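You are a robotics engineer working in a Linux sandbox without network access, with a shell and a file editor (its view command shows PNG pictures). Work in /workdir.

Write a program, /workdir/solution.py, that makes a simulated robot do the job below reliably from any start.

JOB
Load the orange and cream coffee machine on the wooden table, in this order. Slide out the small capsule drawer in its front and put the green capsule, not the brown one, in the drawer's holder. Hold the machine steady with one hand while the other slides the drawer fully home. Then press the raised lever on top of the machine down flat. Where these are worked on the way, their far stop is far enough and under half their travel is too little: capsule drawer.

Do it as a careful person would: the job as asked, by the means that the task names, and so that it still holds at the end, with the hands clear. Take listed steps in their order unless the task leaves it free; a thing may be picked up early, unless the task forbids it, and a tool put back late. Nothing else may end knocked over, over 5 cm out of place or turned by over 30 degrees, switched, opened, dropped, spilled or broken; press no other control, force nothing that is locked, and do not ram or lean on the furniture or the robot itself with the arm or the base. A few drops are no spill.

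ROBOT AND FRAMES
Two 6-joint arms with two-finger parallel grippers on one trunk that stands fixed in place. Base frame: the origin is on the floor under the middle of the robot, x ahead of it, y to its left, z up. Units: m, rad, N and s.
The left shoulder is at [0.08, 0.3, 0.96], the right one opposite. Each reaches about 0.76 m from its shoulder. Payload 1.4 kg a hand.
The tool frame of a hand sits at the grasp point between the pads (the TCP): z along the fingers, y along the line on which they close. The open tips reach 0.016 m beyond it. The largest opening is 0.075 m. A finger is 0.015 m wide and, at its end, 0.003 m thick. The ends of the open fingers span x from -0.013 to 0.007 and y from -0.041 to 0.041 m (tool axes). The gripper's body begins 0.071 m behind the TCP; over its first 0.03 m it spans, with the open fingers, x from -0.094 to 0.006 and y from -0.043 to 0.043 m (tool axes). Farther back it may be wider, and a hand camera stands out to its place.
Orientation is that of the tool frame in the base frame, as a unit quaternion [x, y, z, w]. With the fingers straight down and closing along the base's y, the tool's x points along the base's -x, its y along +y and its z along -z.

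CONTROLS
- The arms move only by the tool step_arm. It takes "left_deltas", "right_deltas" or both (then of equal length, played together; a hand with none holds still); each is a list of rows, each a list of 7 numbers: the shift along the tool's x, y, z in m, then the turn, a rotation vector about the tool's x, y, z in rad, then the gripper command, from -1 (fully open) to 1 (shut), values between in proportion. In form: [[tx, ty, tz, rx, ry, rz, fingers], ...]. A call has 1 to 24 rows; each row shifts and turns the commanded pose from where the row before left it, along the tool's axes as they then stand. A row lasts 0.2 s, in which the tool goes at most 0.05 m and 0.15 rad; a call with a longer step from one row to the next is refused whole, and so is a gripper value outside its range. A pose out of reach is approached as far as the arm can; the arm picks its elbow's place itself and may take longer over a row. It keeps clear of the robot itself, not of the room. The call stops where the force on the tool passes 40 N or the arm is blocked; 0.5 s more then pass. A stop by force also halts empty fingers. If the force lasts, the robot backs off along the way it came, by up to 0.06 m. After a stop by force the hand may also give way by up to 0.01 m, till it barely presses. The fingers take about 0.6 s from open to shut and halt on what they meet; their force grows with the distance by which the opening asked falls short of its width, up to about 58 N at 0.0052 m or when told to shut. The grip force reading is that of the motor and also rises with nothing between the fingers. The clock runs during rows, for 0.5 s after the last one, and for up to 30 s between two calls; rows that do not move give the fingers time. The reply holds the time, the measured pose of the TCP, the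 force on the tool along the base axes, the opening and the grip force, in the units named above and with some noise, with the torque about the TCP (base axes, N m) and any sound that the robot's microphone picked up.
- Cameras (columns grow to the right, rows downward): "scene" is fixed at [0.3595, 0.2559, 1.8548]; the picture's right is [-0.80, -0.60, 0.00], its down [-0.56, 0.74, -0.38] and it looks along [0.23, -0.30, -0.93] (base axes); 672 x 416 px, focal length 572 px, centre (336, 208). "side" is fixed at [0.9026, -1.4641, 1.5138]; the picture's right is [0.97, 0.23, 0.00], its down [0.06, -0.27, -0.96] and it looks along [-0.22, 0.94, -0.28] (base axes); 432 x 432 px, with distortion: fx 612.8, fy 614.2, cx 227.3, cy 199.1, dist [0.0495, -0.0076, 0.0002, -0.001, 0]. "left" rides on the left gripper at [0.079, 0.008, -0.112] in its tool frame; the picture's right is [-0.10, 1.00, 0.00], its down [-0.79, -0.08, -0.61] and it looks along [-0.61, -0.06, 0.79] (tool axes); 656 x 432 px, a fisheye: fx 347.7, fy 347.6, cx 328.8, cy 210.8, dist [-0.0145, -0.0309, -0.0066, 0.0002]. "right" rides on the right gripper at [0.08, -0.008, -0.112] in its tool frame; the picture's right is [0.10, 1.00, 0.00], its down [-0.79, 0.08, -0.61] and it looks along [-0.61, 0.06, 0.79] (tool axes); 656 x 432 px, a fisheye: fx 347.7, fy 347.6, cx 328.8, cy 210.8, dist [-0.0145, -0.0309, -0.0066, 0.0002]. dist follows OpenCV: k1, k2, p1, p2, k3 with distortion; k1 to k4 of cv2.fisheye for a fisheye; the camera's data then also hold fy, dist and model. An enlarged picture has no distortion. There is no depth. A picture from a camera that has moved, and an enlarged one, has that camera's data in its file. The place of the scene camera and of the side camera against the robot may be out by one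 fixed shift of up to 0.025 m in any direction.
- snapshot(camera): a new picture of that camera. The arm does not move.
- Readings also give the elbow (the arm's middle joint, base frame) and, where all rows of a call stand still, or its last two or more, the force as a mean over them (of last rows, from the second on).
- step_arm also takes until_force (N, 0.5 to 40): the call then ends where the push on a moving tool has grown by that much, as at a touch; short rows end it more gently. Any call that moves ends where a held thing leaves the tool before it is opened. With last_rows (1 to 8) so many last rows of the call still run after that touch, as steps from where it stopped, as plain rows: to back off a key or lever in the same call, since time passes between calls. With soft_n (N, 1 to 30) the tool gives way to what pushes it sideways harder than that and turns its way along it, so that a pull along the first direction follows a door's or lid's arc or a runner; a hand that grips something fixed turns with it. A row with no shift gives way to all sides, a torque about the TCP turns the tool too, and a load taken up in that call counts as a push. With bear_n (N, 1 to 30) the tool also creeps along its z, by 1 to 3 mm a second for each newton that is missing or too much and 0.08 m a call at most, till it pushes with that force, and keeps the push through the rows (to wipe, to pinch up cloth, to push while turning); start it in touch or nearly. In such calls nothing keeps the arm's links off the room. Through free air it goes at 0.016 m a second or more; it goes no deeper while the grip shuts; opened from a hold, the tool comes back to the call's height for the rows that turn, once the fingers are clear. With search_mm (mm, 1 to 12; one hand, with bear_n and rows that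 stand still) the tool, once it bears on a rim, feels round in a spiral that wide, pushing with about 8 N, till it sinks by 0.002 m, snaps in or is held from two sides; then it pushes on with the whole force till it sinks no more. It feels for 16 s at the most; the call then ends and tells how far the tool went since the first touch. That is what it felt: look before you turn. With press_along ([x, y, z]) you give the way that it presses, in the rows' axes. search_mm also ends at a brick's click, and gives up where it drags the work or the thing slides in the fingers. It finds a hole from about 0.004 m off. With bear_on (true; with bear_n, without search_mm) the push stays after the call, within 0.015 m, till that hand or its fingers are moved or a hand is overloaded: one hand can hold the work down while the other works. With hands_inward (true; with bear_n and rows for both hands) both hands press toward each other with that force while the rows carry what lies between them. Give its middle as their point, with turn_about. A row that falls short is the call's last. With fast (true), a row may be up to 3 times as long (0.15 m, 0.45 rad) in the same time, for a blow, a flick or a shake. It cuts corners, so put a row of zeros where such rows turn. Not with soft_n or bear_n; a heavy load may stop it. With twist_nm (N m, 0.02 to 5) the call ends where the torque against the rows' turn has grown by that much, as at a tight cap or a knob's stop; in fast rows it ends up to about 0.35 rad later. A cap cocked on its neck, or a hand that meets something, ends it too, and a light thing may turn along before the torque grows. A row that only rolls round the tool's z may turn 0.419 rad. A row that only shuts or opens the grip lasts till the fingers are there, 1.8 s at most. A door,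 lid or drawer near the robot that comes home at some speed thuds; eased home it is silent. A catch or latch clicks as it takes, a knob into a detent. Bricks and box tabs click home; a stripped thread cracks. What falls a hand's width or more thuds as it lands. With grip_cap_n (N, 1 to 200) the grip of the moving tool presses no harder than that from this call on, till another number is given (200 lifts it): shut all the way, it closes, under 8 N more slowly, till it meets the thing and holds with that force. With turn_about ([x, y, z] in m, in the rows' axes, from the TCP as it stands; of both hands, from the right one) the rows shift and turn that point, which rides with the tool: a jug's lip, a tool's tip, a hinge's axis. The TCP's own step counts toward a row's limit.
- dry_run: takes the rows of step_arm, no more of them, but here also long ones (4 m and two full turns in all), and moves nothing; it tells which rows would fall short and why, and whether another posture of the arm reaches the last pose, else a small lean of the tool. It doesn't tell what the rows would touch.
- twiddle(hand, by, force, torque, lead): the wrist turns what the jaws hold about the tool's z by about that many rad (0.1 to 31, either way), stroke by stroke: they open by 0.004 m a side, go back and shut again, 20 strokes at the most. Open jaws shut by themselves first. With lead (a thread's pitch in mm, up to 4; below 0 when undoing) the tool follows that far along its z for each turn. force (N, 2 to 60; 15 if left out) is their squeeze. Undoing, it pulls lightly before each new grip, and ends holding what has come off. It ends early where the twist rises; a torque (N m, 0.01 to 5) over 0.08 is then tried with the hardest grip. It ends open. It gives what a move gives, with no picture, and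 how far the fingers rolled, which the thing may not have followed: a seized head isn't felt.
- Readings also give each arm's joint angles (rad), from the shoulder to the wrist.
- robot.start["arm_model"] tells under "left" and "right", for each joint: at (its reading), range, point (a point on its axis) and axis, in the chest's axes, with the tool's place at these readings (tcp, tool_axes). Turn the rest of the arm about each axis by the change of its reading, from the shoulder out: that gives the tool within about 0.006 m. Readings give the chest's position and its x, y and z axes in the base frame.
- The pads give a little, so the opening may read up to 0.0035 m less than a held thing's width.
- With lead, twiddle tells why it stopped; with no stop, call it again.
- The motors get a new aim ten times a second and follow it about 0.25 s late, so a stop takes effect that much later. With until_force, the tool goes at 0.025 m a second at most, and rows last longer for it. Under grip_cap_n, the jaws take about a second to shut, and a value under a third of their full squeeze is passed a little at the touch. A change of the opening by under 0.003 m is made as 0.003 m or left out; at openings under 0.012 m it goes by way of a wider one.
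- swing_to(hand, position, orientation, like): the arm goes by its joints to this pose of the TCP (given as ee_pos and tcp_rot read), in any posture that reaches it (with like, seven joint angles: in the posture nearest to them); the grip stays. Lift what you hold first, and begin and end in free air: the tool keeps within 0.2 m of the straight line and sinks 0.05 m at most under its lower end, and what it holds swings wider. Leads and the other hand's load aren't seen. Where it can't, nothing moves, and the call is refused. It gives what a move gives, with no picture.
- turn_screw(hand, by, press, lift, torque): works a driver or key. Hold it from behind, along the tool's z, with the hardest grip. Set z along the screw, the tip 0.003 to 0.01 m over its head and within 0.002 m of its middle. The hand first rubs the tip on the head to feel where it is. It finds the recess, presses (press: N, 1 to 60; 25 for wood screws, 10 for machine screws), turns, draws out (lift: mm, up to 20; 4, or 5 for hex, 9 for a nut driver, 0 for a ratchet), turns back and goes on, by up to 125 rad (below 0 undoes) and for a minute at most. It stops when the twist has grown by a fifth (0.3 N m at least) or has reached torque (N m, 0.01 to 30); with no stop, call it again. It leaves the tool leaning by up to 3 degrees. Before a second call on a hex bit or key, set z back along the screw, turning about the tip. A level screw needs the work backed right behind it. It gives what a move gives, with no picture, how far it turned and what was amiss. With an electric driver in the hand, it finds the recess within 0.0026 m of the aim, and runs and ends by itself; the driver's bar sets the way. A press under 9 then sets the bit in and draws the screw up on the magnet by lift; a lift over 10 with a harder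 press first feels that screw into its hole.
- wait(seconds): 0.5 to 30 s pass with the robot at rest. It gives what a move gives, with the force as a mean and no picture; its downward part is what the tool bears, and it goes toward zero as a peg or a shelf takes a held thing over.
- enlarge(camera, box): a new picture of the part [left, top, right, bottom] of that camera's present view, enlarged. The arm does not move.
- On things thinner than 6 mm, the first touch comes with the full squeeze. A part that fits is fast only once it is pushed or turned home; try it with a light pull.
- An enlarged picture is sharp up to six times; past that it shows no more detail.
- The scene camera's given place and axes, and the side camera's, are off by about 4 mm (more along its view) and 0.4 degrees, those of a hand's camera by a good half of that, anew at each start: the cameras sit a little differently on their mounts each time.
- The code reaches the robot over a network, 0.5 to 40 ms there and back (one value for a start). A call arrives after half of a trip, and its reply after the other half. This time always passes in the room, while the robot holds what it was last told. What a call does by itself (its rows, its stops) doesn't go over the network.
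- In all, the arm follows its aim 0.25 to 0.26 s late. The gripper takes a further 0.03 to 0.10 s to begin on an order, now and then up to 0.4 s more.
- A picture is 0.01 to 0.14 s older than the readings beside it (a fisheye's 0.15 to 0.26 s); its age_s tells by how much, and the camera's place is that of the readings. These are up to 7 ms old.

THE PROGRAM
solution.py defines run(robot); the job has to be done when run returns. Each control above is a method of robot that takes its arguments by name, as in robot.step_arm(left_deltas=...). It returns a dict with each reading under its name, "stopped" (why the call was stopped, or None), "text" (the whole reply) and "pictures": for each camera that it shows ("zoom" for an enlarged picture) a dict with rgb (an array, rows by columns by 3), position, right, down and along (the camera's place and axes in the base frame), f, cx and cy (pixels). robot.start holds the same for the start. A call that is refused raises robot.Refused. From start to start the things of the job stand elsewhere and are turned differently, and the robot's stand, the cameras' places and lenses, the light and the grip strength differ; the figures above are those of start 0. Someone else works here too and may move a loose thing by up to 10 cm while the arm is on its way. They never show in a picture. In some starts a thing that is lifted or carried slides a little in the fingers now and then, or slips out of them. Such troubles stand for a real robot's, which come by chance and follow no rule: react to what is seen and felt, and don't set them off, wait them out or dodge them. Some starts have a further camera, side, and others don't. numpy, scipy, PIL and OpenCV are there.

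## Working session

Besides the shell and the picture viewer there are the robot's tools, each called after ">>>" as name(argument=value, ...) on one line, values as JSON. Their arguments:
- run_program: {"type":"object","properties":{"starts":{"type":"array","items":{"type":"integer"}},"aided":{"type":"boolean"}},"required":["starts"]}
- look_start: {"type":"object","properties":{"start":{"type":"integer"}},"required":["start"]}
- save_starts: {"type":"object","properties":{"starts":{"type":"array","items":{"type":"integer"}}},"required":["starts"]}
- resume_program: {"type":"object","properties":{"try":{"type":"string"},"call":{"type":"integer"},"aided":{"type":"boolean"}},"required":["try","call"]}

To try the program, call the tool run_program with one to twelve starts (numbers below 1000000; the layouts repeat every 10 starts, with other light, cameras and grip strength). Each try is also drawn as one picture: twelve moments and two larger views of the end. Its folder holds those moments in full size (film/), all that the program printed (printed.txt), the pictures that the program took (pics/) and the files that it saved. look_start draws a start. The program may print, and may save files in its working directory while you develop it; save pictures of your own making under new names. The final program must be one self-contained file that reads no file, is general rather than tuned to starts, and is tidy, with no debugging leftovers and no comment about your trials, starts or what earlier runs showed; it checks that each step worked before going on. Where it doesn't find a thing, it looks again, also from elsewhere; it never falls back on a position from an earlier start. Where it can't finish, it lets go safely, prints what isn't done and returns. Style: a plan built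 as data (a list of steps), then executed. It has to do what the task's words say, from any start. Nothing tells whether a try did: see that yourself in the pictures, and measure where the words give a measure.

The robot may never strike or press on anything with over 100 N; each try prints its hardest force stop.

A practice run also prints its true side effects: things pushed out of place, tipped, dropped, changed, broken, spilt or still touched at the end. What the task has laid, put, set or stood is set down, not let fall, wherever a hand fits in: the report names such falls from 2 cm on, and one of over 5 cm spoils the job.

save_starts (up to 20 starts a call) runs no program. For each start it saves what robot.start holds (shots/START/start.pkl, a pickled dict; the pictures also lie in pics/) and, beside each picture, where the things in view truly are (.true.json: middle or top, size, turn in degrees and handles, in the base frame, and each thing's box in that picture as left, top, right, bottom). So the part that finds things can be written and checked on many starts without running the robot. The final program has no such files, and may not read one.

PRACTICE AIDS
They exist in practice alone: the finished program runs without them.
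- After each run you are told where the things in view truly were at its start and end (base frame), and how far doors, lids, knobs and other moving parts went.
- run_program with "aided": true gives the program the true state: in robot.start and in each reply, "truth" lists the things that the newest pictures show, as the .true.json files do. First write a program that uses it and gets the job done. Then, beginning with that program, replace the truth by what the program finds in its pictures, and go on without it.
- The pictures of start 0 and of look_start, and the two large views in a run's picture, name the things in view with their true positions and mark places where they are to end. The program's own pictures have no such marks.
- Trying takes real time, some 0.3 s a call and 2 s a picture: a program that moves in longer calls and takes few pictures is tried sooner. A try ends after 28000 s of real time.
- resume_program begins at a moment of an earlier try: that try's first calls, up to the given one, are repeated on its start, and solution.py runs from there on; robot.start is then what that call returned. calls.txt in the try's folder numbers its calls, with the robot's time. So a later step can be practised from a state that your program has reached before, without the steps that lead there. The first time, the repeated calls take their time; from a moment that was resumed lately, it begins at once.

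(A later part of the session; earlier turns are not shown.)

```bash
cd /workdir && cat src/b_vision.py src/c_arm.py
```

```text
# ---------------------------------------------------------------- fitting models to pictures

BRIGHT, RED, PALE, GREEN = range(4)
# The colour map in which an edge shows, and its sign, by (paint inside, paint outside).
CONTRASTS = [("green", None, GREEN, 1), (None, "green", GREEN, -1),
             ("orange", None, RED, 1), (None, "orange", RED, -1),
             ("dark", None, BRIGHT, -1), (None, "dark", BRIGHT, 1),
             ("cream", "none", PALE, 1), ("foil", "none", PALE, 1)]

Outline = namedtuple("Outline", "group point pixel normal channel sign")
Fit = namedtuple("Fit", "value spread matches share")


class View:
    """An undistorted picture as colour maps, with the pixels that no arm hides."""

    def __init__(self, picture):
        self.focal = picture["f"]
        self.centre = np.array([picture["cx"], picture["cy"]]) - 0.5
        self.pose = pose_from_axes(picture["position"], [picture[k] for k in ("right", "down", "along")])
        logs = np.log(cv2.GaussianBlur(picture["rgb"].astype(np.float32), (0, 0), 0.8) + 25)
        red, green, blue = np.moveaxis(logs, 2, 0)
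        self.maps = np.stack([logs.max(2), 1.5 * (red - green), 1.5 * (blue - red) + 0.5 * green,
                              2.0 * (green - np.maximum(red, blue))])
        self.free = np.ones(red.shape, bool)
        self.size = np.array(red.shape[::-1])
        self.blurred = {}

    def project(self, points):
        return self.centre + self.focal * points[..., :2] / np.maximum(points[..., 2:], 1e-3)

    def rays(self, pixels):
        return np.c_[(pixels - self.centre) / self.focal, np.ones(len(pixels))]

    def index(self, pixels):
        whole = np.clip(np.rint(pixels).astype(int), 0, self.size - 1)
        return whole[..., 1], whole[..., 0]

    def sample(self, channel, pixels):
        channel = np.broadcast_to(channel, pixels.shape[:-1])
        return map_coordinates(self.maps, [channel, pixels[..., 1], pixels[..., 0]], order=1, mode="nearest")

    def cover(self, hulls):
        """The pixels that these convex pieces, given in the camera's frame, cover."""
        mask = np.zeros(self.free.shape, np.uint8)
        for hull in hulls:
            if hull[:, 2].min() > 0.002:
                cv2.fillConvexPoly(mask, cv2.convexHull(np.rint(self.project(hull)).astype(np.int32)), 1)
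        return mask

    def hide(self, hulls):
        reach = 2 * int(0.015 * self.focal) + 1
        self.free &= cv2.dilate(self.cover(hulls), np.ones((reach, reach), np.uint8)) == 0


def silhouette(view, part, frame, gap=7.0):
    """Points along a part's outline and their outward normals, and the planes that bound it."""
    corners = apply(frame, part.corners)
    start = corners[cv2.convexHull(view.project(corners).astype(np.float32), returnPoints=False)[:, 0]]
    end = np.roll(start, -1, axis=0)
    planes = np.cross(start, end)
    planes *= -np.sign(planes @ corners.mean(0))[:, None] / (norm(planes, axis=1)[:, None] + 1e-12)
    ends = np.r_[0, np.cumsum(norm(view.project(end) - view.project(start), axis=1))]
    along = np.arange(gap / 2, min(ends[-1], 6000), gap)
    edge = np.searchsorted(ends, along) - 1
    share = ((along - ends[edge]) / (ends[edge + 1] - ends[edge]))[:, None]
    points = start[edge] * (1 - share) + end[edge] * share + part.rounding * planes[edge]
    return points, planes[edge], planes


class Drawing:
    """A model as a view would show it, with its groups at these poses in the camera's frame."""

    def __init__(self, view, parts, frames):
        self.view, self.parts = view, parts
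        self.eyes = np.array([inv(frame) for frame in frames])
        self.paints = np.array([part.paint for part in parts] + ["none"])
        self.points, self.normals, self.bounds = zip(*[silhouette(view, part, frames[part.group]) for part in parts])

    def seen_at(self, pixels):
        """The index of the nearest part at each pixel, -1 for none."""
        rays = self.view.rays(pixels)
        depth, who = np.full(len(rays), np.inf), np.full(len(rays), -1)
        for k, (part, planes) in enumerate(zip(self.parts, self.bounds)):
            eye = self.eyes[part.group]
            slabs = (np.array([part.low, part.high]) - eye[:3, 3])[:, None] / (rays @ eye[:3, :3].T + 1e-12)
            enter, leave = slabs.min(0).max(1), slabs.max(0).min(1)
            hit = (0 < enter) & (enter < np.minimum(leave, depth))
            hit &= (rays @ planes.T).max(1) * enter < part.rounding + 1e-5
            depth[hit], who[hit] = enter[hit], k
        return who

    def outline(self, groups):
        """Points on the visible edges of these groups."""
        owner = np.repeat(np.arange(len(self.parts)), [len(points) for points in self.points])
        group = np.array([part.group for part in self.parts])[owner]
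        points, normal = np.vstack(self.points), np.vstack(self.normals)[:, :2]
        pixel = self.view.project(points)
        keep = np.isin(group, groups) & (points[:, 2] > 0.01) & ((pixel > 4) & (pixel < self.view.size - 5)).all(1)
        owner, group, points, pixel = owner[keep], group[keep], points[keep], pixel[keep]
        normal = normal[keep] / norm(normal[keep], axis=1)[:, None]
        inside, outside = self.paints[owner], self.paints[self.seen_at(pixel + 3 * normal)]
        channel, sign = np.zeros(len(owner), int), np.zeros(len(owner))
        for near, far, colour, way in CONTRASTS[::-1]:
            match = ((inside == near) | (near is None)) & ((outside == far) | (far is None))
            channel[match], sign[match] = colour, way
        keep = (sign != 0) & (inside != outside) & (inside != "vague") & ((outside != "vague") | (inside == "green"))
        keep &= self.seen_at(pixel - 3 * normal) == owner
        local = np.einsum("nij,nj->ni", self.eyes[group, :3], np.c_[points, np.ones(len(points))])
        return Outline(*[field[keep] for field in (group, local, pixel, normal, channel, sign)])


def contrast(view, edges, shifts, blur):
    """How well the picture agrees with each edge point, for each shift of the outline."""
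    if blur not in view.blurred:
        view.blurred[blur] = np.stack([cv2.GaussianBlur(m, (0, 0), blur) for m in view.maps])
    inner, outer = [view.index((edges.pixel + way * 2.4 * blur * edges.normal)[:, None] + shifts) for way in (-1, 1)]
    channel = edges.channel[:, None]
    step = view.blurred[blur][(channel, *inner)] - view.blurred[blur][(channel, *outer)]
    return np.clip(edges.sign[:, None] * step, -0.5, 0.5) * (view.free[inner] & view.free[outer])


def best_shift(view, edges, reach):
    """The shift of the whole outline, in pixels, that suits the picture best."""
    steps = np.arange(-reach, reach + 1, 4)
    shifts = np.stack(np.meshgrid(steps, steps), -1).reshape(-1, 2)
    return shifts[contrast(view, edges, shifts, 2.5).sum(0).argmax()]


def nearest_edges(view, edges, reach):
    """For each edge point, the way along its normal to the picture's edge, and a weight for it."""
    steps = np.arange(-reach - 2, reach + 2.1)
    profile = view.sample(edges.channel[:, None], edges.pixel[:, None] + steps[:, None] * edges.normal[:, None])
    slope, steps = (profile[:, :-2] - profile[:, 2:]) * edges.sign[:, None], steps[1:-1]
    best = (slope * np.exp(-0.5 * (steps / reach) ** 2))[:, 1:-1].argmax(1) + 1
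    before, peak, after = [slope[np.arange(len(best)), best + k] for k in (-1, 0, 1)]
    way = steps[best] + np.clip(0.5 * (before - after) / np.minimum(before - 2 * peak + after, -1e-6), -1, 1)
    free = view.free[view.index(edges.pixel + way[:, None] * edges.normal)]
    return way, np.clip((peak - 0.06) / 0.12, 0, 1) * (free & (peak >= before) & (peak >= after))


def fit(view, parts, groups, model, prior, spread, search=0, guess=None, reaches=(16, 11, 8, 6, 4, 3, 3)):
    """Update a Gaussian belief so that these groups, posed by model(value), lie on the picture's edges."""
    value, stiffness = (prior if guess is None else guess).copy(), inv(spread)
    for reach in [None] * bool(search) + list(reaches):
        edges = Drawing(view, parts, model(value)).outline(groups)
        if len(edges.pixel) < 10:
            return Fit(prior, spread, 0, 0.0)

        def across(trial):
            frames = np.array(model(trial))[edges.group]
            pixel = view.project(np.einsum("nij,nj->ni", frames[:, :3, :3], edges.point) + frames[:, :3, 3])
            return ((pixel - edges.pixel) * edges.normal).sum(1)

        slopes = np.stack([across(value + 1e-5 * unit) / 1e-5 for unit in np.eye(len(value))], 1)
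        if reach is None:
            way, trust, scale = edges.normal @ best_shift(view, edges, search), np.full(len(slopes), 1e-3), np.inf
        else:
            (way, trust), scale = nearest_edges(view, edges, reach), reach / 4
            trust = trust * min(1.0, 1 / scale ** 2) / 4
        change = np.zeros(len(value))
        for _ in range(8):
            weight = trust / (1 + ((way - slopes @ change) / scale) ** 2) ** 2
            information = slopes.T @ (slopes * weight[:, None]) + stiffness
            change = np.linalg.solve(information, slopes.T @ (weight * way) + stiffness @ (prior - value))
        value += change
    matches = int(((np.abs(way - slopes @ change) < 1.0) & (trust > 0.05)).sum())
    return Fit(value, inv(information), matches, matches / max(1, view.free[view.index(edges.pixel)].sum()))


# ---------------------------------------------------------------- arms

JOINTS = [0, 1, 3, 4, 5, 6]
FRICTION_LAG = np.array([3.5, 11.0, 8.0, 7.0, 6.0, 6.0]) * 1e-3   # rad by which a joint trails its command


class Arm:
    """One arm: kinematics, readings and moves, in coordinates corrected by the world's belief."""

    def __init__(self, world, side):
        self.world, self.side = world, side
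        model = world.robot.start["arm_model"][side]
        self.rest, self.limits = [np.array(model[key])[JOINTS] for key in ("at", "range")]
        self.pivots = apply(world.chest, np.array(model["point"])[JOINTS])
        axes = np.array(model["axis"])[JOINTS] @ world.chest[:3, :3].T
        self.axes = axes / norm(axes, axis=1)[:, None]
        self.rest_tool = world.chest @ pose_from_axes(model["tcp"], model["tool_axes"])
        self.read(world.robot.start)
        self.aim, self.lag, self.grip, self.loaded = self.tool_at(self.reading), np.zeros(6), -1.0, False
        self.outward = np.sign(self.pivots[0, 1])
        self.home = hand_pose(self.pivots[1] + (0.27, 0, 0.04), 0.0, rad(35))

    def read(self, reply):
        self.reading = np.array(reply[f"{self.side}_joint angles"])[JOINTS]
        self.opening = reply[f"{self.side}_width"]
        self.force = np.array(reply.get(f"{self.side}_mean force", reply[f"{self.side}_wrist_force"]))

    def links(self, joints):
        frames = [np.eye(4)]
        for pivot, axis, angle in zip(self.pivots, self.axes, joints - self.rest):
            turn = pose(turn=axis * angle)
            turn[:3, 3] = pivot - turn[:3, :3] @ pivot
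            frames.append(frames[-1] @ turn)
        return np.array(frames)

    def tool_at(self, joints):
        return self.links(joints)[-1] @ self.rest_tool

    def pivots_at(self, links):
        return np.einsum("nij,nj->ni", links[:-1, :3, :3], self.pivots) + links[:-1, :3, 3]

    @property
    def other(self):
        return self.world.arms[SIDES[self.side == SIDES[0]]]

    @property
    def joints(self):
        return self.reading + self.world.value[ERRORS[self.side]]

    @property
    def tool(self):
        return self.tool_at(self.joints)

    def solve(self, goal, joints):
        """Joint angles near the given ones that put the tool at goal, or None."""
        for _ in range(40):
            links = self.links(joints)
            tool = links[-1] @ self.rest_tool
            error = difference(tool, goal) * (1, 1, 1, 0.3, 0.3, 0.3)
            if norm(error) < 1e-4:
                return joints
            axes = np.einsum("nij,nj->ni", links[:-1, :3, :3], self.axes)
            slopes = np.c_[np.cross(axes, tool[:3, 3] - self.pivots_at(links)), 0.3 * axes]
            step = np.linalg.solve(slopes @ slopes.T + 1e-5 * np.eye(6), slopes @ error)
            joints = np.clip(joints + step * min(1.0, 0.4 / np.abs(step).max()), *self.limits.T)
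        return None

    def leeway(self, joints):
        """How far the posture is from the joints' limits and from a stretched elbow, in rad."""
        upper, fore = np.diff(self.pivots_at(self.links(joints))[1:4], axis=0)
        bend = np.arccos(upper @ fore / norm(upper) / norm(fore))
        return min(bend - 0.2, *(joints - self.limits[:, 0]), *(self.limits[:, 1] - joints))

    def hulls(self, joints, opening):
        """Convex pieces of the fingers, the wrist and the forearm, in the base frame."""
        links = self.links(joints)
        hand = [apply(links[-1] @ self.rest_tool, hull) for hull in finger_hulls(opening) + WRIST_HULLS]
        star = 0.05 * np.vstack([np.eye(3), -np.eye(3)])
        pivots = self.pivots_at(links)
        return hand + [np.vstack([pivots[k] + star, pivots[k + 1] + star]) for k in (2, 3)]

    def rows(self, goals, shift, turn):
        """Rows through these true poses, each overshot by the lag that the joints' friction causes."""
        rows, joints = [], self.joints
        for goal in goals:
            target = self.solve(goal, joints)
            if target is None:
                raise Trouble(f"the {self.side} arm does not reach where it has to go")
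            self.lag = np.clip(self.lag + 3 * (target - joints), -FRICTION_LAG, FRICTION_LAG)
            joints = target
            for aim in line(self.aim, self.tool_at(target - self.joints + self.reading + self.lag), shift, turn):
                step = inv(self.aim) @ aim
                rows.append([*step[:3, 3], *turn_of(step), self.grip])
                self.aim = aim
        return rows

    def play(self, rows, **options):
        """Run rows; returns why they were stopped, or None."""
        for first in range(0, len(rows), 24):
            part = np.array(rows[first:first + 24], float).tolist()
            stopped = self.world.call("step_arm", **{f"{self.side}_deltas": part}, **options)["stopped"]
            if stopped:
                return stopped
        return None

    def still(self, count=1):
        return [[0, 0, 0, 0, 0, 0, self.grip]] * count

    def move(self, *goals, shift=0.03, touching=False, **options):
        """Go through these poses. In free air the command is then anchored anew on the readings."""
        stopped = self.play(self.rows(goals, shift, min(0.13, 6 * shift)) + self.still(), **options)
        if stopped or not touching:
            self.aim = self.tool_at(self.reading + self.lag)
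        if stopped:
            raise Trouble(f"the {self.side} arm was stopped: {stopped}")

    def settle(self, goal, tolerance=0.0015, shift=0.015):
        """Go to a pose nearby and correct what the soft joints leave; returns the distance left."""
        for _ in range(4):
            self.move(goal, shift=shift)
            miss = norm(difference(self.tool, goal)[:3])
            if miss < tolerance:
                break
        return miss

    def open(self, opening=FULL_OPENING):
        self.grip = 1 - 2 * opening / FULL_OPENING
        for _ in range(4):
            self.play(self.still(3))
            if self.opening > opening - 0.006:
                break
        self.loaded = False

    def shut(self, force):
        self.grip = 1.0
        for _ in range(5):
            before = self.opening
            self.play(self.still(2), grip_cap_n=force)
            if abs(self.opening - before) < 0.001:
                break
```

```bash
cd /workdir && cat src/d_world.py
```

```text
# ---------------------------------------------------------------- what is known of the scene

# The belief: the machine's place and yaw, its drawer and lever, and the errors of the scene
# camera's pose and of each arm's joint readings.
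PLACE, YAW, SLIDE, ANGLE = slice(0, 3), 3, 4, 5
ERRORS = {"scene": slice(6, 12), "left": slice(12, 18), "right": slice(18, 24)}
DOUBTS = np.r_[[0.03] * 3, 0.1, 0.001, 0.01, [0.012] * 3, [0.007] * 3, [0.045] * 12]
TABLE_HEIGHTS = (0.65, 0.70, 0.75, 0.80, 0.85)
CELL = 0.004
GREENISH = 0.2
# How the capsule can rest (upright, on its lid, on its side), each with the doubts about its pose.
RESTING = ([(pose(turn=(flip, 0, 0)), (0.02, 0.02, 0.006, 0.03, 0.03, 0.001)) for flip in (0, np.pi)]
           + [(pose(turn=yaw * UP) @ pose(turn=(0, rad(80), 0)), (0.02, 0.02, 0.006, 0.03, 0.03, 0.4))
              for yaw in rad(np.arange(0, 360, 45))])
GRID = np.stack(np.meshgrid(np.arange(0.25, 1.05, CELL), np.arange(-0.6, 0.6, CELL)), -1)


def machine_frames(value):
    body = pose(value[PLACE], value[YAW] * UP)
    return [body, body @ pose((value[SLIDE], 0, 0)), body @ pose(PIVOT, (0, -value[ANGLE], 0))]


def top_template(yaw):
    """The machine's cream top with its two buttons, as seen from above, and its middle's x."""
    steps = np.arange(-30, 31) * CELL
    x, y = np.moveaxis(np.stack(np.meshgrid(steps, steps), -1) @ pose(turn=yaw * UP)[:2, :2], 2, 0)
    x = x + 0.041
    beyond = np.maximum(np.abs(x - 0.041) - 0.086, np.abs(y) - 0.062)
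    template = np.where(beyond < 0, 1.0, np.where(beyond < 0.02, -1.0, 0.0))
    template[(np.abs(y) < 0.022) & (beyond < 0) & (x < 0.09)] = 0.0
    for button in BUTTONS:
        template[np.hypot(x - button[0], y - button[1]) < 0.011] = -4.0
    return (template - template.mean()).astype(np.float32), 0.041


class World:
    """The robot's senses and the belief that they feed."""

    def __init__(self, robot):
        self.robot = robot
        self.chest = pose_from_axes(robot.start["chest position"], robot.start["chest axes"])
        self.value, self.spread = np.zeros(len(DOUBTS)), np.diag(DOUBTS ** 2)
        self.value[ANGLE] = RAISED
        self.arms = {side: Arm(self, side) for side in SIDES}
        self.last_seen = {side: arm.reading for side, arm in self.arms.items()}
        self.capsule = None
        self.clutter = []

    def call(self, name, **arguments):
        reply = getattr(self.robot, name)(**arguments)
        if "left_width" in reply:
            for arm in self.arms.values():
                arm.read(reply)
        return reply

    def frame(self, group=BODY):
        return machine_frames(self.value)[group]

    def doubt(self, index, amount):
        """Allow for an unseen change of these entries of the belief."""
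        extra = np.zeros(len(self.value))
        extra[index] = amount
        self.spread = self.spread + np.diag(extra ** 2)

    def view(self, camera, point=None, radius=None, fingers=True):
        """A new picture, enlarged round a point; its eye(value) is the camera's true pose."""
        lens = self.robot.start["pictures"][camera]
        mounted = pose_from_axes(lens["position"], [lens[key] for key in ("right", "down", "along")])
        arm = self.arms.get(camera)
        if arm:
            reading = arm.reading
            mount = inv(arm.tool_at(np.array(self.robot.start[f"{camera}_joint angles"])[JOINTS])) @ mounted

        def eye(value):
            errors = value[ERRORS[camera]]
            return arm.tool_at(reading + errors) @ mount if arm else nudged(mounted, errors)

        size = np.array(lens["rgb"].shape[1::-1])
        corners = np.r_[0, 0, size]
        if point is not None:
            local = apply(inv(eye(self.value)), point)
            angle = np.arctan2(norm(local[:2]), local[2])
            off = lens["f"] * (angle if lens.get("model") == "fisheye" else np.tan(angle))
            half = np.clip(lens["f"] * radius / norm(local), 30, 0.465 * size.min())
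            border = half + np.array([0.1 * size[0] if arm else 0, 0])
            middle = np.clip((lens["cx"], lens["cy"]) + off * local[:2] / norm(local[:2]), border, size - border)
            corners = np.r_[middle - half, middle + half]
        view = View(self.call("enlarge", camera=camera, box=[int(c) for c in corners])["pictures"]["zoom"])
        view.eye = eye
        for other in self.arms.values():
            hulls = other.hulls(other.joints, other.opening)[:5 * fingers if other is arm else None]
            view.hide([apply(inv(eye(self.value)), hull) for hull in hulls])
        return view

    def from_above(self, view, channel, height):
        """A colour map, laid onto the level plane at this height."""
        points = apply(inv(view.eye(self.value)), np.insert(GRID, 2, height, axis=2))
        pixels = view.project(points)
        shown = (pixels > 0).all(2) & (pixels < view.size).all(2) & view.free[view.index(pixels)]
        return view.sample(channel, pixels), shown

    def fit_machine(self, view, value, spread, search, scan=None):
        """Fit the machine's model; scan = (entry, values) first tries each value for a moving part."""
        def model(trial):
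            camera = inv(view.eye(trial))
            return [camera @ frame for frame in machine_frames(trial)]

        def agreement(trial):
            edges = Drawing(view, MACHINE, model(trial)).outline(groups)
            return contrast(view, edges, np.zeros((1, 2)), 1.2).sum()

        groups = (BODY, DRAWER, LEVER)
        result = fit(view, MACHINE, groups, model, value, spread, search)
        if scan is None:
            return result
        trials = np.tile(result.value, (len(scan[1]), 1))
        trials[:, scan[0]] = scan[1]
        return fit(view, MACHINE, groups, model, value, spread, guess=max(trials, key=agreement), reaches=(8, 6, 4, 3, 3))

    def find_machine(self):
        """Search the scene camera's picture for the machine's top and fit the model there."""
        view = self.view("scene")
        candidates = []
        for height in TABLE_HEIGHTS:
            image = self.from_above(view, PALE, height + TOP)[0] + self.from_above(view, BRIGHT, height + TOP)[0]
            for yaw in rad(np.arange(90, 271, 6)):
                template, middle = top_template(yaw)
                scores = cv2.matchTemplate(image, template, cv2.TM_CCOEFF_NORMED)
                row, column = np.unravel_index(scores.argmax(), scores.shape)
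                place = GRID[row + 30, column + 30] - middle * np.array([np.cos(yaw), np.sin(yaw)])
                candidates.append((scores.max(), *place, height, yaw))
        self.doubt(slice(0, 4), DOUBTS[:4])
        view = self.view("scene", np.add(max(candidates)[1:4], 0.15 * UP), 0.24)
        fits = [self.fit_machine(view, np.r_[candidate[1:], self.value[4:]], self.spread, 16)
                for candidate in sorted(candidates)[-3:]]
        best = max(fits, key=lambda result: result.matches)
        if best.share < 0.4:
            raise Trouble("the coffee machine is not to be seen")
        self.value, self.spread = best.value, best.spread

    def look_at_machine(self, camera, scan=None):
        """Refine the belief from one new picture of the machine."""
        if camera in self.arms:
            reading = self.arms[camera].reading
            self.doubt(ERRORS[camera], 0.002 + 0.015 * min(1.0, norm(reading - self.last_seen[camera])))
            self.last_seen[camera] = reading
        if scan:
            self.doubt(scan[0], np.ptp(scan[1]))
        self.doubt([0, 1, YAW, SLIDE, ANGLE], (0.002, 0.002, 0.01, 0.003, 0.01))
        view = self.view(camera, apply(self.frame(), (0.10, 0, 0.15)), 0.24)
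        for search in (40, 120):
            result = self.fit_machine(view, self.value, self.spread, search, scan)
            if result.share > 0.5 and result.matches > 50:
                self.value, self.spread = result.value, result.spread
                return
        raise Trouble(f"the {camera} camera does not show the machine as expected")

    def small_things(self):
        """Places of small things that have bare wood round them, the greenest first."""
        view = self.view("scene")
        camera = inv(view.eye(self.value))
        view.hide([apply(camera @ self.frame(part.group), part.corners) for part in MACHINE])
        height = self.value[2] + 2 * HALF_HEIGHT
        redness, shown = self.from_above(view, RED, height)
        near = norm(GRID - apply(self.frame(), (0.10, 0, 0))[:2], axis=2)
        paler = np.median(redness[shown & (near < 0.2)]) - redness
        ring = (np.abs(np.hypot(*np.mgrid[-8:9, -8:9]) - 7) < 1).astype(np.float32)
        wood, seen = [cv2.filter2D(mask.astype(np.float32), -1, ring) for mask in (shown & (abs(paler) < 0.14), shown)]
        thing = cv2.GaussianBlur((shown & (paler > 0.14)).astype(np.float32), (0, 0), 2.0)
        score = thing * wood / np.maximum(seen, 0.8 * ring.sum())
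        peaks = (score > 0.5) & (score == maximum_filter(score, 9)) & (near < 0.45)
        greenness = maximum_filter(self.from_above(view, GREEN, height)[0], 11)
        return [np.r_[place, height] for place in GRID[peaks][np.argsort(-(score + 2 * greenness)[peaks])][:8]]

    def fit_capsule(self, view, guess, doubts):
        """The capsule's pose near a guess, and how well it explains the green in the picture (0 to 1)."""
        camera = inv(view.eye(self.value))
        frames = [camera @ frame for frame in machine_frames(self.value)]
        parts = CAPSULE + [part for part in MACHINE if part.group != LEVER]
        result = fit(view, parts, [LOOSE], lambda change: frames + [camera @ nudged(guess, change)],
                     np.zeros(6), np.diag(np.square(doubts)), search=32)
        found = nudged(guess, result.value)
        window = view.project(apply(camera @ found, block(*[(-0.022, 0.022)] * 3)))
        low, high = np.clip([window.min(0), window.max(0)], 0, view.size - 1)
        pixels = np.stack(np.meshgrid(*np.linspace(low, high, 70).T), -1).reshape(-1, 2)
        pixels = pixels[view.free[view.index(pixels)]]
        drawing = Drawing(view, parts, frames + [camera @ found])
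        expected, green = drawing.paints[drawing.seen_at(pixels)] == "green", view.sample(GREEN, pixels) > GREENISH
        return found, (result.share + (expected & green).sum() / max(1, (expected | green).sum())) / 2

    def look_for_capsule(self, camera, point, radius):
        """The green capsule's pose on a level support about this point, or None."""
        view = self.view(camera, point, radius)
        eye = view.eye(self.value)
        green = ((view.maps[GREEN] > GREENISH) & view.free).astype(np.uint8)
        count, labels = cv2.connectedComponents(cv2.dilate(green, np.ones((7, 7), np.uint8)))
        spots = []
        for label in range(1, count):
            middle, size = cv2.minEnclosingCircle(np.argwhere(labels == label)[:, ::-1].astype(np.float32))
            ray = eye[:3, :3] @ view.rays(np.array([middle]))[0]
            depth = (point[2] - eye[2, 3]) / ray[2]
            if 0.012 < size * depth / view.focal < 0.04 and norm(eye[:3, 3] + depth * ray - point) < 1.5 * radius:
                spots.append((green[labels == label].sum(), *(eye[:3, 3] + depth * ray)))
        if not spots:
            return None
        guesses = [(pose(max(spots)[1:]) @ rest, doubts) for rest, doubts in RESTING]
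        found, overlap = max((self.fit_capsule(view, *guess) for guess in guesses), key=lambda result: result[1])
        return found if overlap > 0.45 else None
```

```bash
cd /workdir && cat src/e_job.py src/f_plan.py
```

```text
# ---------------------------------------------------------------- planning

ROOM = 0.02             # clearance that counts as ample
TAB_TILT = rad(52)
END_TILT = rad(75)
PINCH = np.array([-0.003, 0.0, 0.005])   # where the pads hold the capsule's rim, in the tool's frame
CAPSULE_GRIP, TAB_GRIP, HOLD_FORCE = 12, 30, 15


class Planner:
    """Tests poses for reach and clearance, and moves the arms between them."""

    def __init__(self, world):
        self.world = world

    def clearance(self, arm, joints, opening, parts=MACHINE):
        world = self.world
        hulls = arm.hulls(joints, opening)
        points = skin(hulls)
        local = [apply(inv(frame), points) for frame in machine_frames(world.value)]
        gaps = [distance_to(part, local[part.group]) for part in parts]
        gaps += [points[:, 2].min() - world.value[2], distance_to(TRUNK, apply(inv(world.chest), points))]
        gaps += [distance_to(CAPSULE[1], points - place) for place in world.clutter]
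        other = arm.other
        gaps.append(cKDTree(skin(other.hulls(other.joints, other.opening))).query(points, distance_upper_bound=0.1)[0].min() - 0.02)
        return min(gaps)

    def rate(self, arm, poses, opening, parts=MACHINE):
        """1 for poses with ample room and reach; below 0 for those that can't be taken."""
        rating, joints = 1.0, arm.rest
        for goal in poses:
            joints = arm.solve(goal, joints)
            if joints is None:
                return -9.0
            rating = min(rating, (arm.leeway(joints) - 0.05) / 0.25, self.clearance(arm, joints, opening, parts) / ROOM)
        return rating

    def travel(self, arm, goal):
        """Go to a pose by the first route that keeps clear of everything known."""
        start, high = arm.tool, self.world.value[2] + 0.30
        lift = [raised(end, max(0.03, high - end[2, 3])) for end in (start, goal)]
        routes = [[], [backed(goal, 0.08)], [backed(start, 0.08)], [backed(start, 0.08), backed(goal, 0.08)],
                  lift, [arm.home], [backed(start, 0.08), arm.home], [backed(start, 0.08), arm.home, backed(goal, 0.08)],
                  [lift[0], arm.home, lift[1]]]
        enough = min(1.0, *[self.rate(arm, [end], arm.opening) for end in (start, goal)]) - 0.15
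        best = (-np.inf, None)
        for route in routes:
            stops = [start, *route, goal]
            way = [step for a, b in zip(stops, stops[1:]) for step in line(a, b, 0.03, 0.15)]
            best = max(best, (self.rate(arm, way, arm.opening), stops[1:]), key=lambda entry: entry[0])
            if best[0] >= enough:
                break
        if best[0] < min(0.0, enough):
            raise Trouble(f"the {arm.side} arm finds no clear way")
        arm.move(*best[1])


# ---------------------------------------------------------------- the steps

class Job:
    def __init__(self, robot):
        self.world = World(robot)
        self.planner = Planner(self.world)
        self.worker = self.helper = self.carrier = self.in_hand = None
        self.calibrated = set()

    @property
    def heading(self):
        """The direction from the machine's front to its back."""
        return wrapped(self.world.value[YAW] - np.pi)

    def at(self, group, point, tilt, swing=0.0):
        """A tool pose at a point of the machine, facing its front but for a swing to the side."""
        return hand_pose(apply(self.world.frame(group), point), self.heading + swing, tilt)

    def at_tab(self, offset=(0, 0, 0)):
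        return self.at(DRAWER, TAB + offset, TAB_TILT)

    def go_home(self, arm):
        if norm(difference(arm.tool, arm.home)[:3]) > 0.04:
            self.planner.travel(arm, arm.home)

    def survey(self, arm, scan=None):
        """Look at the machine from well in front of it, which also calibrates this arm."""
        def view(swing):
            return backed(self.at(DRAWER, TAB + (0, 0, 0.01), rad(50), swing), 0.11)

        swings = -arm.outward * rad([0, 15, 30, 45, 60])
        self.planner.travel(arm, view(max(swings, key=lambda s: self.planner.rate(arm, [view(s)], FULL_OPENING))))
        self.world.look_at_machine(arm.side, scan)
        self.calibrated.add(arm)

    def find_machine(self):
        world = self.world
        world.find_machine()
        poses = [self.at_tab((way, 0, 0)) for way in (0, TRAVEL + 0.06)]

        def ease(arm):
            joints = [arm.solve(goal, arm.rest) for goal in poses]
            return -9 if any(j is None for j in joints) else -arm.outward * self.heading

        self.helper, self.worker = sorted(world.arms.values(), key=ease)

    def grip_tab(self):
        arm, world = self.worker, self.world
        self.survey(arm)
        arm.move(backed(self.at_tab(), 0.045))
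        world.look_at_machine(arm.side)
        arm.settle(self.at_tab())
        arm.shut(TAB_GRIP)
        if not 0.038 < arm.opening < 0.05:
            raise Trouble(f"the fingers have not got the drawer's tab (opening {arm.opening:.3f} m)")

    def slide(self, to):
        """Move the gripped tab until the drawer stands out by this much."""
        arm, world = self.worker, self.world
        way = to - world.value[SLIDE]
        goal = pose(world.frame()[:3, 0] * way) @ arm.tool
        for _ in range(2):
            arm.move(goal, shift=0.008)
            if abs(difference(arm.tool, goal)[:3] @ world.frame()[:3, 0]) < 0.003:
                break
        world.value[SLIDE] = to

    def leave_tab(self):
        arm = self.worker
        arm.open()
        arm.move(backed(arm.tool, 0.05))
        self.survey(arm, scan=(SLIDE, np.linspace(0, TRAVEL, 19)))

    def open_drawer(self):
        self.grip_tab()
        self.slide(TRAVEL)
        self.leave_tab()
        if self.world.value[SLIDE] < TRAVEL - 0.007:
            raise Trouble(f"the drawer has come out by only {self.world.value[SLIDE]:.3f} m")

    def find_capsule(self):
        world = self.world
        things = world.small_things()
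        for place in things[:4]:
            world.capsule = world.look_for_capsule("scene", place - HALF_HEIGHT * UP, 0.05)
            if world.capsule is not None:
                world.clutter = [p for p in world.clutter + things if norm((p - world.capsule[:3, 3])[:2]) > 0.03]
                return
        raise Trouble("the green capsule is not to be seen")

    def grasp_at(self, heading, tilt):
        rim = apply(self.world.capsule, (0, 0, HALF_HEIGHT - 0.002))
        return hand_pose(rim, heading, tilt) @ pose(-PINCH)

    def seat(self, arm, in_hand):
        """The best rated tool pose that stands the held capsule in the holder."""
        centre = apply(self.world.frame(DRAWER), HOLDER + HALF_HEIGHT * UP)
        parts = [part for part in MACHINE if part.group != DRAWER]
        level = inv(in_hand)
        facing = np.arctan2(level[1, 2], level[0, 2])

        def tool(swing):
            return pose(centre, (self.heading + swing - facing) * UP) @ level

        ratings = [(self.planner.rate(arm, [raised(tool(s), h) for h in (0, 0.05)], 0.055, parts) - 0.1 * abs(s), s)
                   for s in rad(np.arange(-70, 71, 10))]
        rating, swing = max(ratings)
        return rating, swing, tool

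    def choose_grasp(self, arms):
        choices = []
        for arm, tilt in itertools.product(arms, rad([45, 35])):
            natural = np.arctan2(*(self.world.capsule[:3, 3] - arm.pivots[0])[1::-1])
            for heading in natural + rad(np.arange(-75, 76, 15)):
                grasp = self.grasp_at(heading, tilt)
                rating = self.planner.rate(arm, [grasp, backed(grasp, 0.07)], FULL_OPENING)
                choices.append((rating - 0.2 * abs(heading - natural) - 0.3 * abs(natural) - abs(tilt - rad(45)), rating, arm, heading, tilt))
        return max(choices, key=lambda choice: (choice[1] > 0.3, choice[0]))[1:]

    def take_capsule(self):
        world = self.world
        for arm in world.arms.values():
            self.go_home(arm)
        self.find_capsule()
        rating, arm, heading, tilt = self.choose_grasp(world.arms.values())
        if rating < 0.3:
            raise Trouble("there is no room to take the capsule")
        if arm not in self.calibrated:
            self.survey(arm)
        for distance in (0.07, 0.07, 0.03):
            self.planner.travel(arm, backed(self.grasp_at(heading, tilt), distance))
            found = world.look_for_capsule(arm.side, world.capsule[:3, 3], 0.07)
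            if found is None or norm(found[:3, 3] - world.capsule[:3, 3]) > 0.03:
                raise Trouble("the capsule is no longer where it was")
            world.capsule = found
        arm.settle(self.grasp_at(heading, tilt), shift=0.01)
        arm.shut(CAPSULE_GRIP)
        self.carrier, self.in_hand = arm, inv(arm.tool) @ world.capsule
        arm.move(raised(backed(arm.tool, 0.02), 0.04), shift=0.012)
        self.check_hold()

    def check_hold(self):
        arm, world = self.carrier, self.world
        if not 0.026 < arm.opening < 0.043:
            raise Trouble(f"the capsule is not in the fingers (opening {arm.opening:.3f} m)")
        guess = arm.tool @ self.in_hand
        found, overlap = world.fit_capsule(world.view(arm.side, guess[:3, 3], 0.045, fingers=False), guess, [0.005] * 3 + [0.15] * 3)
        if overlap < 0.5:
            raise Trouble("the capsule is not seen in the fingers")
        self.in_hand = inv(arm.tool) @ found

    def set_capsule(self):
        arm, world = self.carrier, self.world
        rating, swing, tool = self.seat(arm, self.in_hand)
        self.planner.travel(arm, raised(tool(swing), 0.06))
        for height in (0.024, 0.019):
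            self.check_hold()
            world.look_at_machine(arm.side)
            rating, swing, tool = self.seat(arm, self.in_hand)
            arm.settle(raised(tool(swing), height), shift=0.008)
        arm.move(raised(tool(swing), 0.009), shift=0.005)
        arm.move(raised(tool(swing), 0.003), shift=0.005)
        arm.open(0.056)
        self.carrier = None
        arm.move(raised(arm.tool, 0.04), shift=0.012)
        arm.open()
        self.survey(arm)
        seat = apply(world.frame(DRAWER), HOLDER + HALF_HEIGHT * UP)
        world.capsule = world.look_for_capsule(arm.side, seat, 0.05)
        print("seat", None if world.capsule is None else ((world.capsule[:3, 3] - seat) * 1e3, world.capsule[2, 2]))

    def hold_machine(self):
        arm, world = self.helper, self.world
        self.go_home(self.worker)
        self.survey(arm)
        arm.shut(TAB_GRIP)
        parts = [part for part in MACHINE if part.paint != "cream"]

        def spot(x, tilt, swing):
            return backed(self.at(BODY, (x, -0.043 * arm.outward, TOP + 0.004), tilt, swing), 0.016)

        choices = itertools.product((0.02, 0.04), rad([45, 55, 65]), -arm.outward * rad([40, 55, 70, 85]))
        rated = [(self.planner.rate(arm, [spot(*c), raised(spot(*c), 0.04)], 0.0, parts[5:]), c) for c in choices]
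        rating, choice = max(rated, key=lambda entry: entry[0] - 0.1 * entry[1][1])
        print("hold", rating, np.degrees(choice[1:]), choice[0])
        self.planner.travel(arm, raised(spot(*choice), 0.04))
        world.look_at_machine(arm.side)
        arm.settle(raised(spot(*choice), 0.008), tolerance=0.003)
        arm.move(raised(spot(*choice), -0.008), shift=0.006, touching=True)
        arm.play(arm.still(20), bear_n=HOLD_FORCE, bear_on=True, press_along=(-arm.aim[2, :3]).tolist())

    def shut_drawer(self):
        arm, world = self.worker, self.world
        self.grip_tab()
        self.slide(0.012)
        out = world.frame()[:3, 0]
        start = arm.tool
        for way in (0.010, 0.014, 0.018, 0.022):
            arm.move(pose(-way * out) @ start, shift=0.004, touching=True)
            world.view("scene", apply(world.frame(), (0.1, 0, 0.2)), 0.15)
        arm.move(pose(-0.012 * out) @ start, touching=True)
        world.value[SLIDE] = 0
        self.leave_tab()

    def release_machine(self):
        arm = self.helper
        arm.aim = arm.tool_at(arm.reading)
        arm.move(raised(arm.tool, 0.09))
        self.go_home(arm)

    def at_knob(self, angle, tilt, swing):
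        """The tool pose in which the underside of the shut fingers lies on the lever's knob."""
        tilt = END_TILT + (tilt - END_TILT) * max(angle, 0) / RAISED
        corners = apply(self.world.frame() @ pose(PIVOT, (0, -angle, 0)), KNOB.corners)
        tool = hand_pose(corners.mean(0), self.heading + swing, tilt)
        return tool @ pose((apply(inv(tool), corners)[:, 0].min() - KNOB.rounding - 0.006, 0, 0.008))

    def press_lever(self):
        world = self.world
        angle = world.value[ANGLE]
        parts = [part for part in MACHINE if part.group != LEVER]
        choices = []
        for arm, tilt, swing in itertools.product(world.arms.values(), rad([70, 80, 90, 100]), rad([0, 15, 30, 45, 60])):
            swing *= -arm.outward
            poses = [raised(self.at_knob(angle, tilt, swing), 0.025)] + [self.at_knob(a, tilt, swing) for a in (angle / 2, 0.15)]
            rating = self.planner.rate(arm, poses, 0.0, parts)
            choices.append((rating - 0.5 * tilt - 0.4 * abs(swing), rating, arm, tilt, swing))
        _, rating, arm, tilt, swing = max(choices, key=lambda choice: choice[0])
        print("lever", rating, arm.side, np.degrees([tilt, swing]))
        self.go_home(arm.other)
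        self.survey(arm)
        arm.shut(TAB_GRIP)
        self.planner.travel(arm, backed(raised(self.at_knob(angle, tilt, swing), 0.025), 0.06))
        world.view(arm.side, apply(world.frame(LEVER), KNOB.corners[0]), 0.2)
        arm.move(raised(self.at_knob(angle, tilt, swing), 0.025))
        for angle in rad([54, 45, 35, 25, 15, 5, -3, -10, -17]):
            arm.move(self.at_knob(angle, tilt, swing), shift=0.008, touching=True)
            world.view("scene", apply(world.frame(), (0.1, 0, 0.2)), 0.2)
        arm.move(raised(self.at_knob(0, tilt, swing), 0.05))
        arm.open()
        self.survey(arm, scan=(ANGLE, np.linspace(0, RAISED, 19)))

    def clear_hands(self):
        for arm in self.world.arms.values():
            self.go_home(arm)


def run(robot):
    job = Job(robot)
    for step in (Job.find_machine, Job.open_drawer, Job.take_capsule, Job.set_capsule, Job.hold_machine, Job.shut_drawer, Job.release_machine, Job.press_lever, Job.clear_hands):
        step(job)
```

```bash
cd /workdir && cat dev/dbg.py dev/off.py dev/mk.sh dev/m.py dev/t4.py
```

```text
# ======================= development instrumentation (not part of the final program)
import time as _time, pickle as _pickle, traceback as _tb
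np.set_printoptions(precision=3, suppress=True, linewidth=200)
_LOG = open('log.txt', 'w'); _W = {}; _N = [0]; _SAVE = []
_print = print
def print(*a):
    _print(*a, file=_LOG); _LOG.flush()
def _truth(r):
    T = r.get('truth')
    if not T: return ''
    out = ''
    for t in T:
        n = t['name']
        if n == 'capsule drawer': out += ' s=%.4f' % t['now']
        if n == 'piercing lever': out += ' lev=%.1f' % t['now']
        if n == 'capsule coffee machine': out += ' M=%s/%s/%s' % (t['centre'][:2], t['yaw'], t['tilt'])
        if n == 'coffee capsule': out += ' C=%s/%s' % (t['centre'], t['tilt'])
    return out
_call = World.call
def _c(self, name, **k):
    _W['w'] = self; _N[0] += 1
    r = _call(self, name, **k)
    if name == 'enlarge':
        _W['rgb'] = r['pictures']['zoom']; cv2.imwrite('p%03d.jpg' % _N[0], _W['rgb']['rgb'][..., ::-1])
        new = [x for x in _truth(r).replace(', ', ',').split() if x not in _W.get('seen', [])]; _W['seen'] = [x for x in _W.get('seen', []) if x[0] == 'C' or x[:2] not in [y[:2] for y in new]] + new
        print('  #%d pic %s' % (_N[0], k['camera']), *new)
    else:
        for s in SIDES:
            if s + '_deltas' in k:
                a = self.arms[s]; m = inv(self.frame()) @ a.tool
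                snd = [l for l in r['text'].splitlines() if any(x in l.lower() for x in ('sound', 'click', 'thud', 'hear', 'short', 'bear'))]
                print('  #%d t%.1f %s n%d %s uvz %s F(uvz) %s w %.4f %s %s' % (_N[0], r['time_s'], s[0], len(k[s + '_deltas']), {a_: b for a_, b in k.items() if 'deltas' not in a_ and a_ != 'press_along'} or '', (m[:3, 3] * 1e3).round(1), (a.force @ self.frame()[:3, :3]).round(1), a.opening, r['stopped'] or '', snd or ''))
    return r
World.call = _c
_view = World.view
def _v(self, *a, **k):
    v = _view(self, *a, **k); v.pic = _W['rgb']; v.n = _N[0]; return v
World.view = _v
def _draw(view, parts, frames, name, groups=(0, 1, 2)):
    im = view.pic['rgb'].copy(); im[~view.free] = (im[~view.free] * 0.7 + [0, 0, 70]).astype(np.uint8)
    e = Drawing(view, parts, frames).outline(groups)
    for p in e.pixel: cv2.circle(im, tuple(int(x) for x in p * 16), 18, (255, 0, 255), -1, cv2.LINE_AA, 4)
    cv2.imwrite('v%03d_%s.jpg' % (view.n, name), im[..., ::-1])
_fm = World.fit_machine
def _f(self, view, value, spread, search, scan=None):
    r = _fm(self, view, value, spread, search, scan)
    fr = [inv(view.eye(r.value)) @ f for f in machine_frames(r.value)]
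    P = np.array([0.16, 0, 0.18]); d = apply(inv(fr[0]), apply(inv(view.eye(value)) @ machine_frames(value)[0], P)) - P
    print('     machine fit n %d share %.2f s %.4f lev %.1f corr %s' % (r.matches, r.share, r.value[SLIDE], np.degrees(r.value[ANGLE]), (d * 1e3).round(1)))
    _draw(view, MACHINE, fr, 'm'); _SAVE.append(('m', view.n, view.pic, np.packbits(view.free), fr, r.value))
    return r
World.fit_machine = _f
_fc = World.fit_capsule
def _g(self, view, guess, doubts):
    f, o = _fc(self, view, guess, doubts)
    if o > getattr(view, 'best', -1):
        view.second = getattr(view, 'best', -1); view.best = o; view.found = f
    else: view.second = max(view.second, o)
    _W['cv'] = view
    return f, o
World.fit_capsule = _g
def _report(self):
    v = _W.pop('cv', None)
    if v is not None:
        fr = [inv(v.eye(self.value)) @ f for f in machine_frames(self.value) + [v.found]]
        print('     capsule overlap %.2f (next %.2f) xyz %s uvz %s axis %s' % (v.best, v.second, v.found[:3, 3], (apply(inv(self.frame()), v.found[:3, 3]) * 1e3).round(1), v.found[:3, 2] @ self.frame()[:3, :3]))
        _draw(v, CAPSULE + MACHINE, fr, 'c', [3]); _SAVE.append(('c', v.n, v.pic, np.packbits(v.free), fr, None))
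def _wrap(cls, name, after=None, loud=True):
    f = getattr(cls, name)
    def g(self, *a, **k):
        if loud: print('>', name, *[getattr(x, 'side', '') for x in a])
        try: r = f(self, *a, **k)
        except Trouble as e:
            if loud: print('!!', name, e)
            raise
        finally:
            if after: after(self)
        return r
    setattr(cls, name, g)
_wrap(World, 'look_for_capsule', _report, False)
def _rh(self):
    _report(self.world)
    if self.in_hand is not None: print('     in hand', (self.in_hand[:3, 3] * 1e3).round(1), self.in_hand[:3, 2])
_wrap(Job, 'check_hold', _rh, False)
for _n in 'find_machine open_drawer take_capsule set_capsule hold_machine shut_drawer release_machine press_lever clear_hands survey grip_tab leave_tab find_capsule'.split():
    if hasattr(Job, _n): _wrap(Job, _n)
_settle = Arm.settle
def _s(self, goal, *a, **k):
    m = _settle(self, goal, *a, **k); print('     settled', (difference(self.tool, goal)[:3] @ self.world.frame()[:3, :3] * 1e3).round(1)); return m
Arm.settle = _s
_run = run
def run(robot):
    t = _time.process_time()
    try: _run(robot)
    except Exception as e:
        print(_tb.format_exc()); _print('EXC', repr(e)[:200])
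    w = _W['w']; print('belief', w.value, 'cpu %.0f' % (_time.process_time() - t))
    _pickle.dump(_SAVE, open('fits.pkl', 'wb'))
import sys, pickle, json, time, glob
import numpy as np, cv2
from PIL import Image
src=''.join(open(f).read() for f in sorted(glob.glob('/workdir/src/[a-z]_*.py')))
exec(compile(src,'solution','exec'))
np.set_printoptions(precision=3,suppress=True,linewidth=200)
class Fake:
    def __init__(s,st):
        s.start=pickle.load(open(f'/workdir/shots/{st}/start.pkl','rb')); s.pics=dict(s.start['pictures'])
        s.things=json.load(open(f'/workdir/shots/{st}/pics/000_scene.true.json'))['things']
    def enlarge(s,camera,box):
        p=dict(s.pics[camera])
        if camera=='scene':
            l,t,r,b=box; k=672/max(r-l,b-t)
            p['rgb']=cv2.resize(p['rgb'][t:b,l:r],None,fx=k,fy=k,interpolation=cv2.INTER_CUBIC); p['f']*=k; p['cx']=(p['cx']-l)*k; p['cy']=(p['cy']-t)*k
        return {'pictures':{'zoom':p}}
def true_machine(things):
    t={x['name']:x for x in things}
    C=np.array(t['capsule coffee machine']['centre']); h=np.array(t['capsule drawer']['handles'][0]); pv=np.array(t['piercing lever']['pivot'])
    return np.r_[C[:2],.75,np.arctan2(*(h-pv)[1::-1])%(2*np.pi)]
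def sheet(ims,cols,out,scale=1):
    W=max(i.shape[1] for i in ims); H=max(i.shape[0] for i in ims)
    m=Image.new('RGB',(W*cols,H*((len(ims)+cols-1)//cols)))
    for k,im in enumerate(ims): m.paste(Image.fromarray(im),((k%cols)*W,(k//cols)*H))
    if scale!=1: m=m.resize((int(m.width*scale),int(m.height*scale)),Image.LANCZOS)
    m.save(out)
cd /workdir; cat src/[a-z]_*.py $@ > solution.py; python3 -c "exec(open('/workdir/solution.py').read().replace(\"open('log.txt', 'w')\",'None'))"
import sys, os
from PIL import Image, ImageDraw
cols=int(sys.argv[1]); cell=int(sys.argv[2]); fs=[f for f in sys.argv[3:] if os.path.exists(f) or print('missing',f)]
m=Image.new('RGB',(cols*cell,cell*((len(fs)+cols-1)//cols)))
for k,f in enumerate(fs):
    im=Image.open(f).convert('RGB'); s=cell/max(im.size); im=im.resize((int(im.width*s),int(im.height*s)),Image.LANCZOS)
    ImageDraw.Draw(im).text((2,2),'/'.join(f.split('/')[-2:]),fill=(255,255,0)); m.paste(im,((k%cols)*cell,(k//cols)*cell))
m.save('/workdir/view/a.png')
exec(open('/workdir/dev/off.py').read())
for st in range(10):
    R=Fake(st); j=Job(R); w=j.world; w.value[:4]=true_machine(R.things)
    for side,arm in w.arms.items():
        out=''
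        for tilt in (55,65,75,85):
            best=None
            for sw in (0,20,40):
                L=[]
                for ang,lift in ((RAISED,0.025),(RAISED/2,0),(-0.1,0)):
                    lever=w.frame()@pose(PIVOT,(0,-ang,0))
                    g=hand_pose(apply(lever,KNOB+lift*UP),j.heading-arm.outward*rad(sw),rad(tilt))@pose((-0.006,0,0.012))
                    q=arm.solve(g,arm.rest)
                    L.append((-9,9) if q is None else (arm.leeway(q),np.minimum(q-arm.limits[:,0],arm.limits[:,1]-q).argmin()))
                m=min(L); out+=' %5.2f/%d'%m if m[0]>-9 else '   --   '
            out+=' |'
        print(st,side[0],'%4.0f'%np.degrees(j.heading),out)
```

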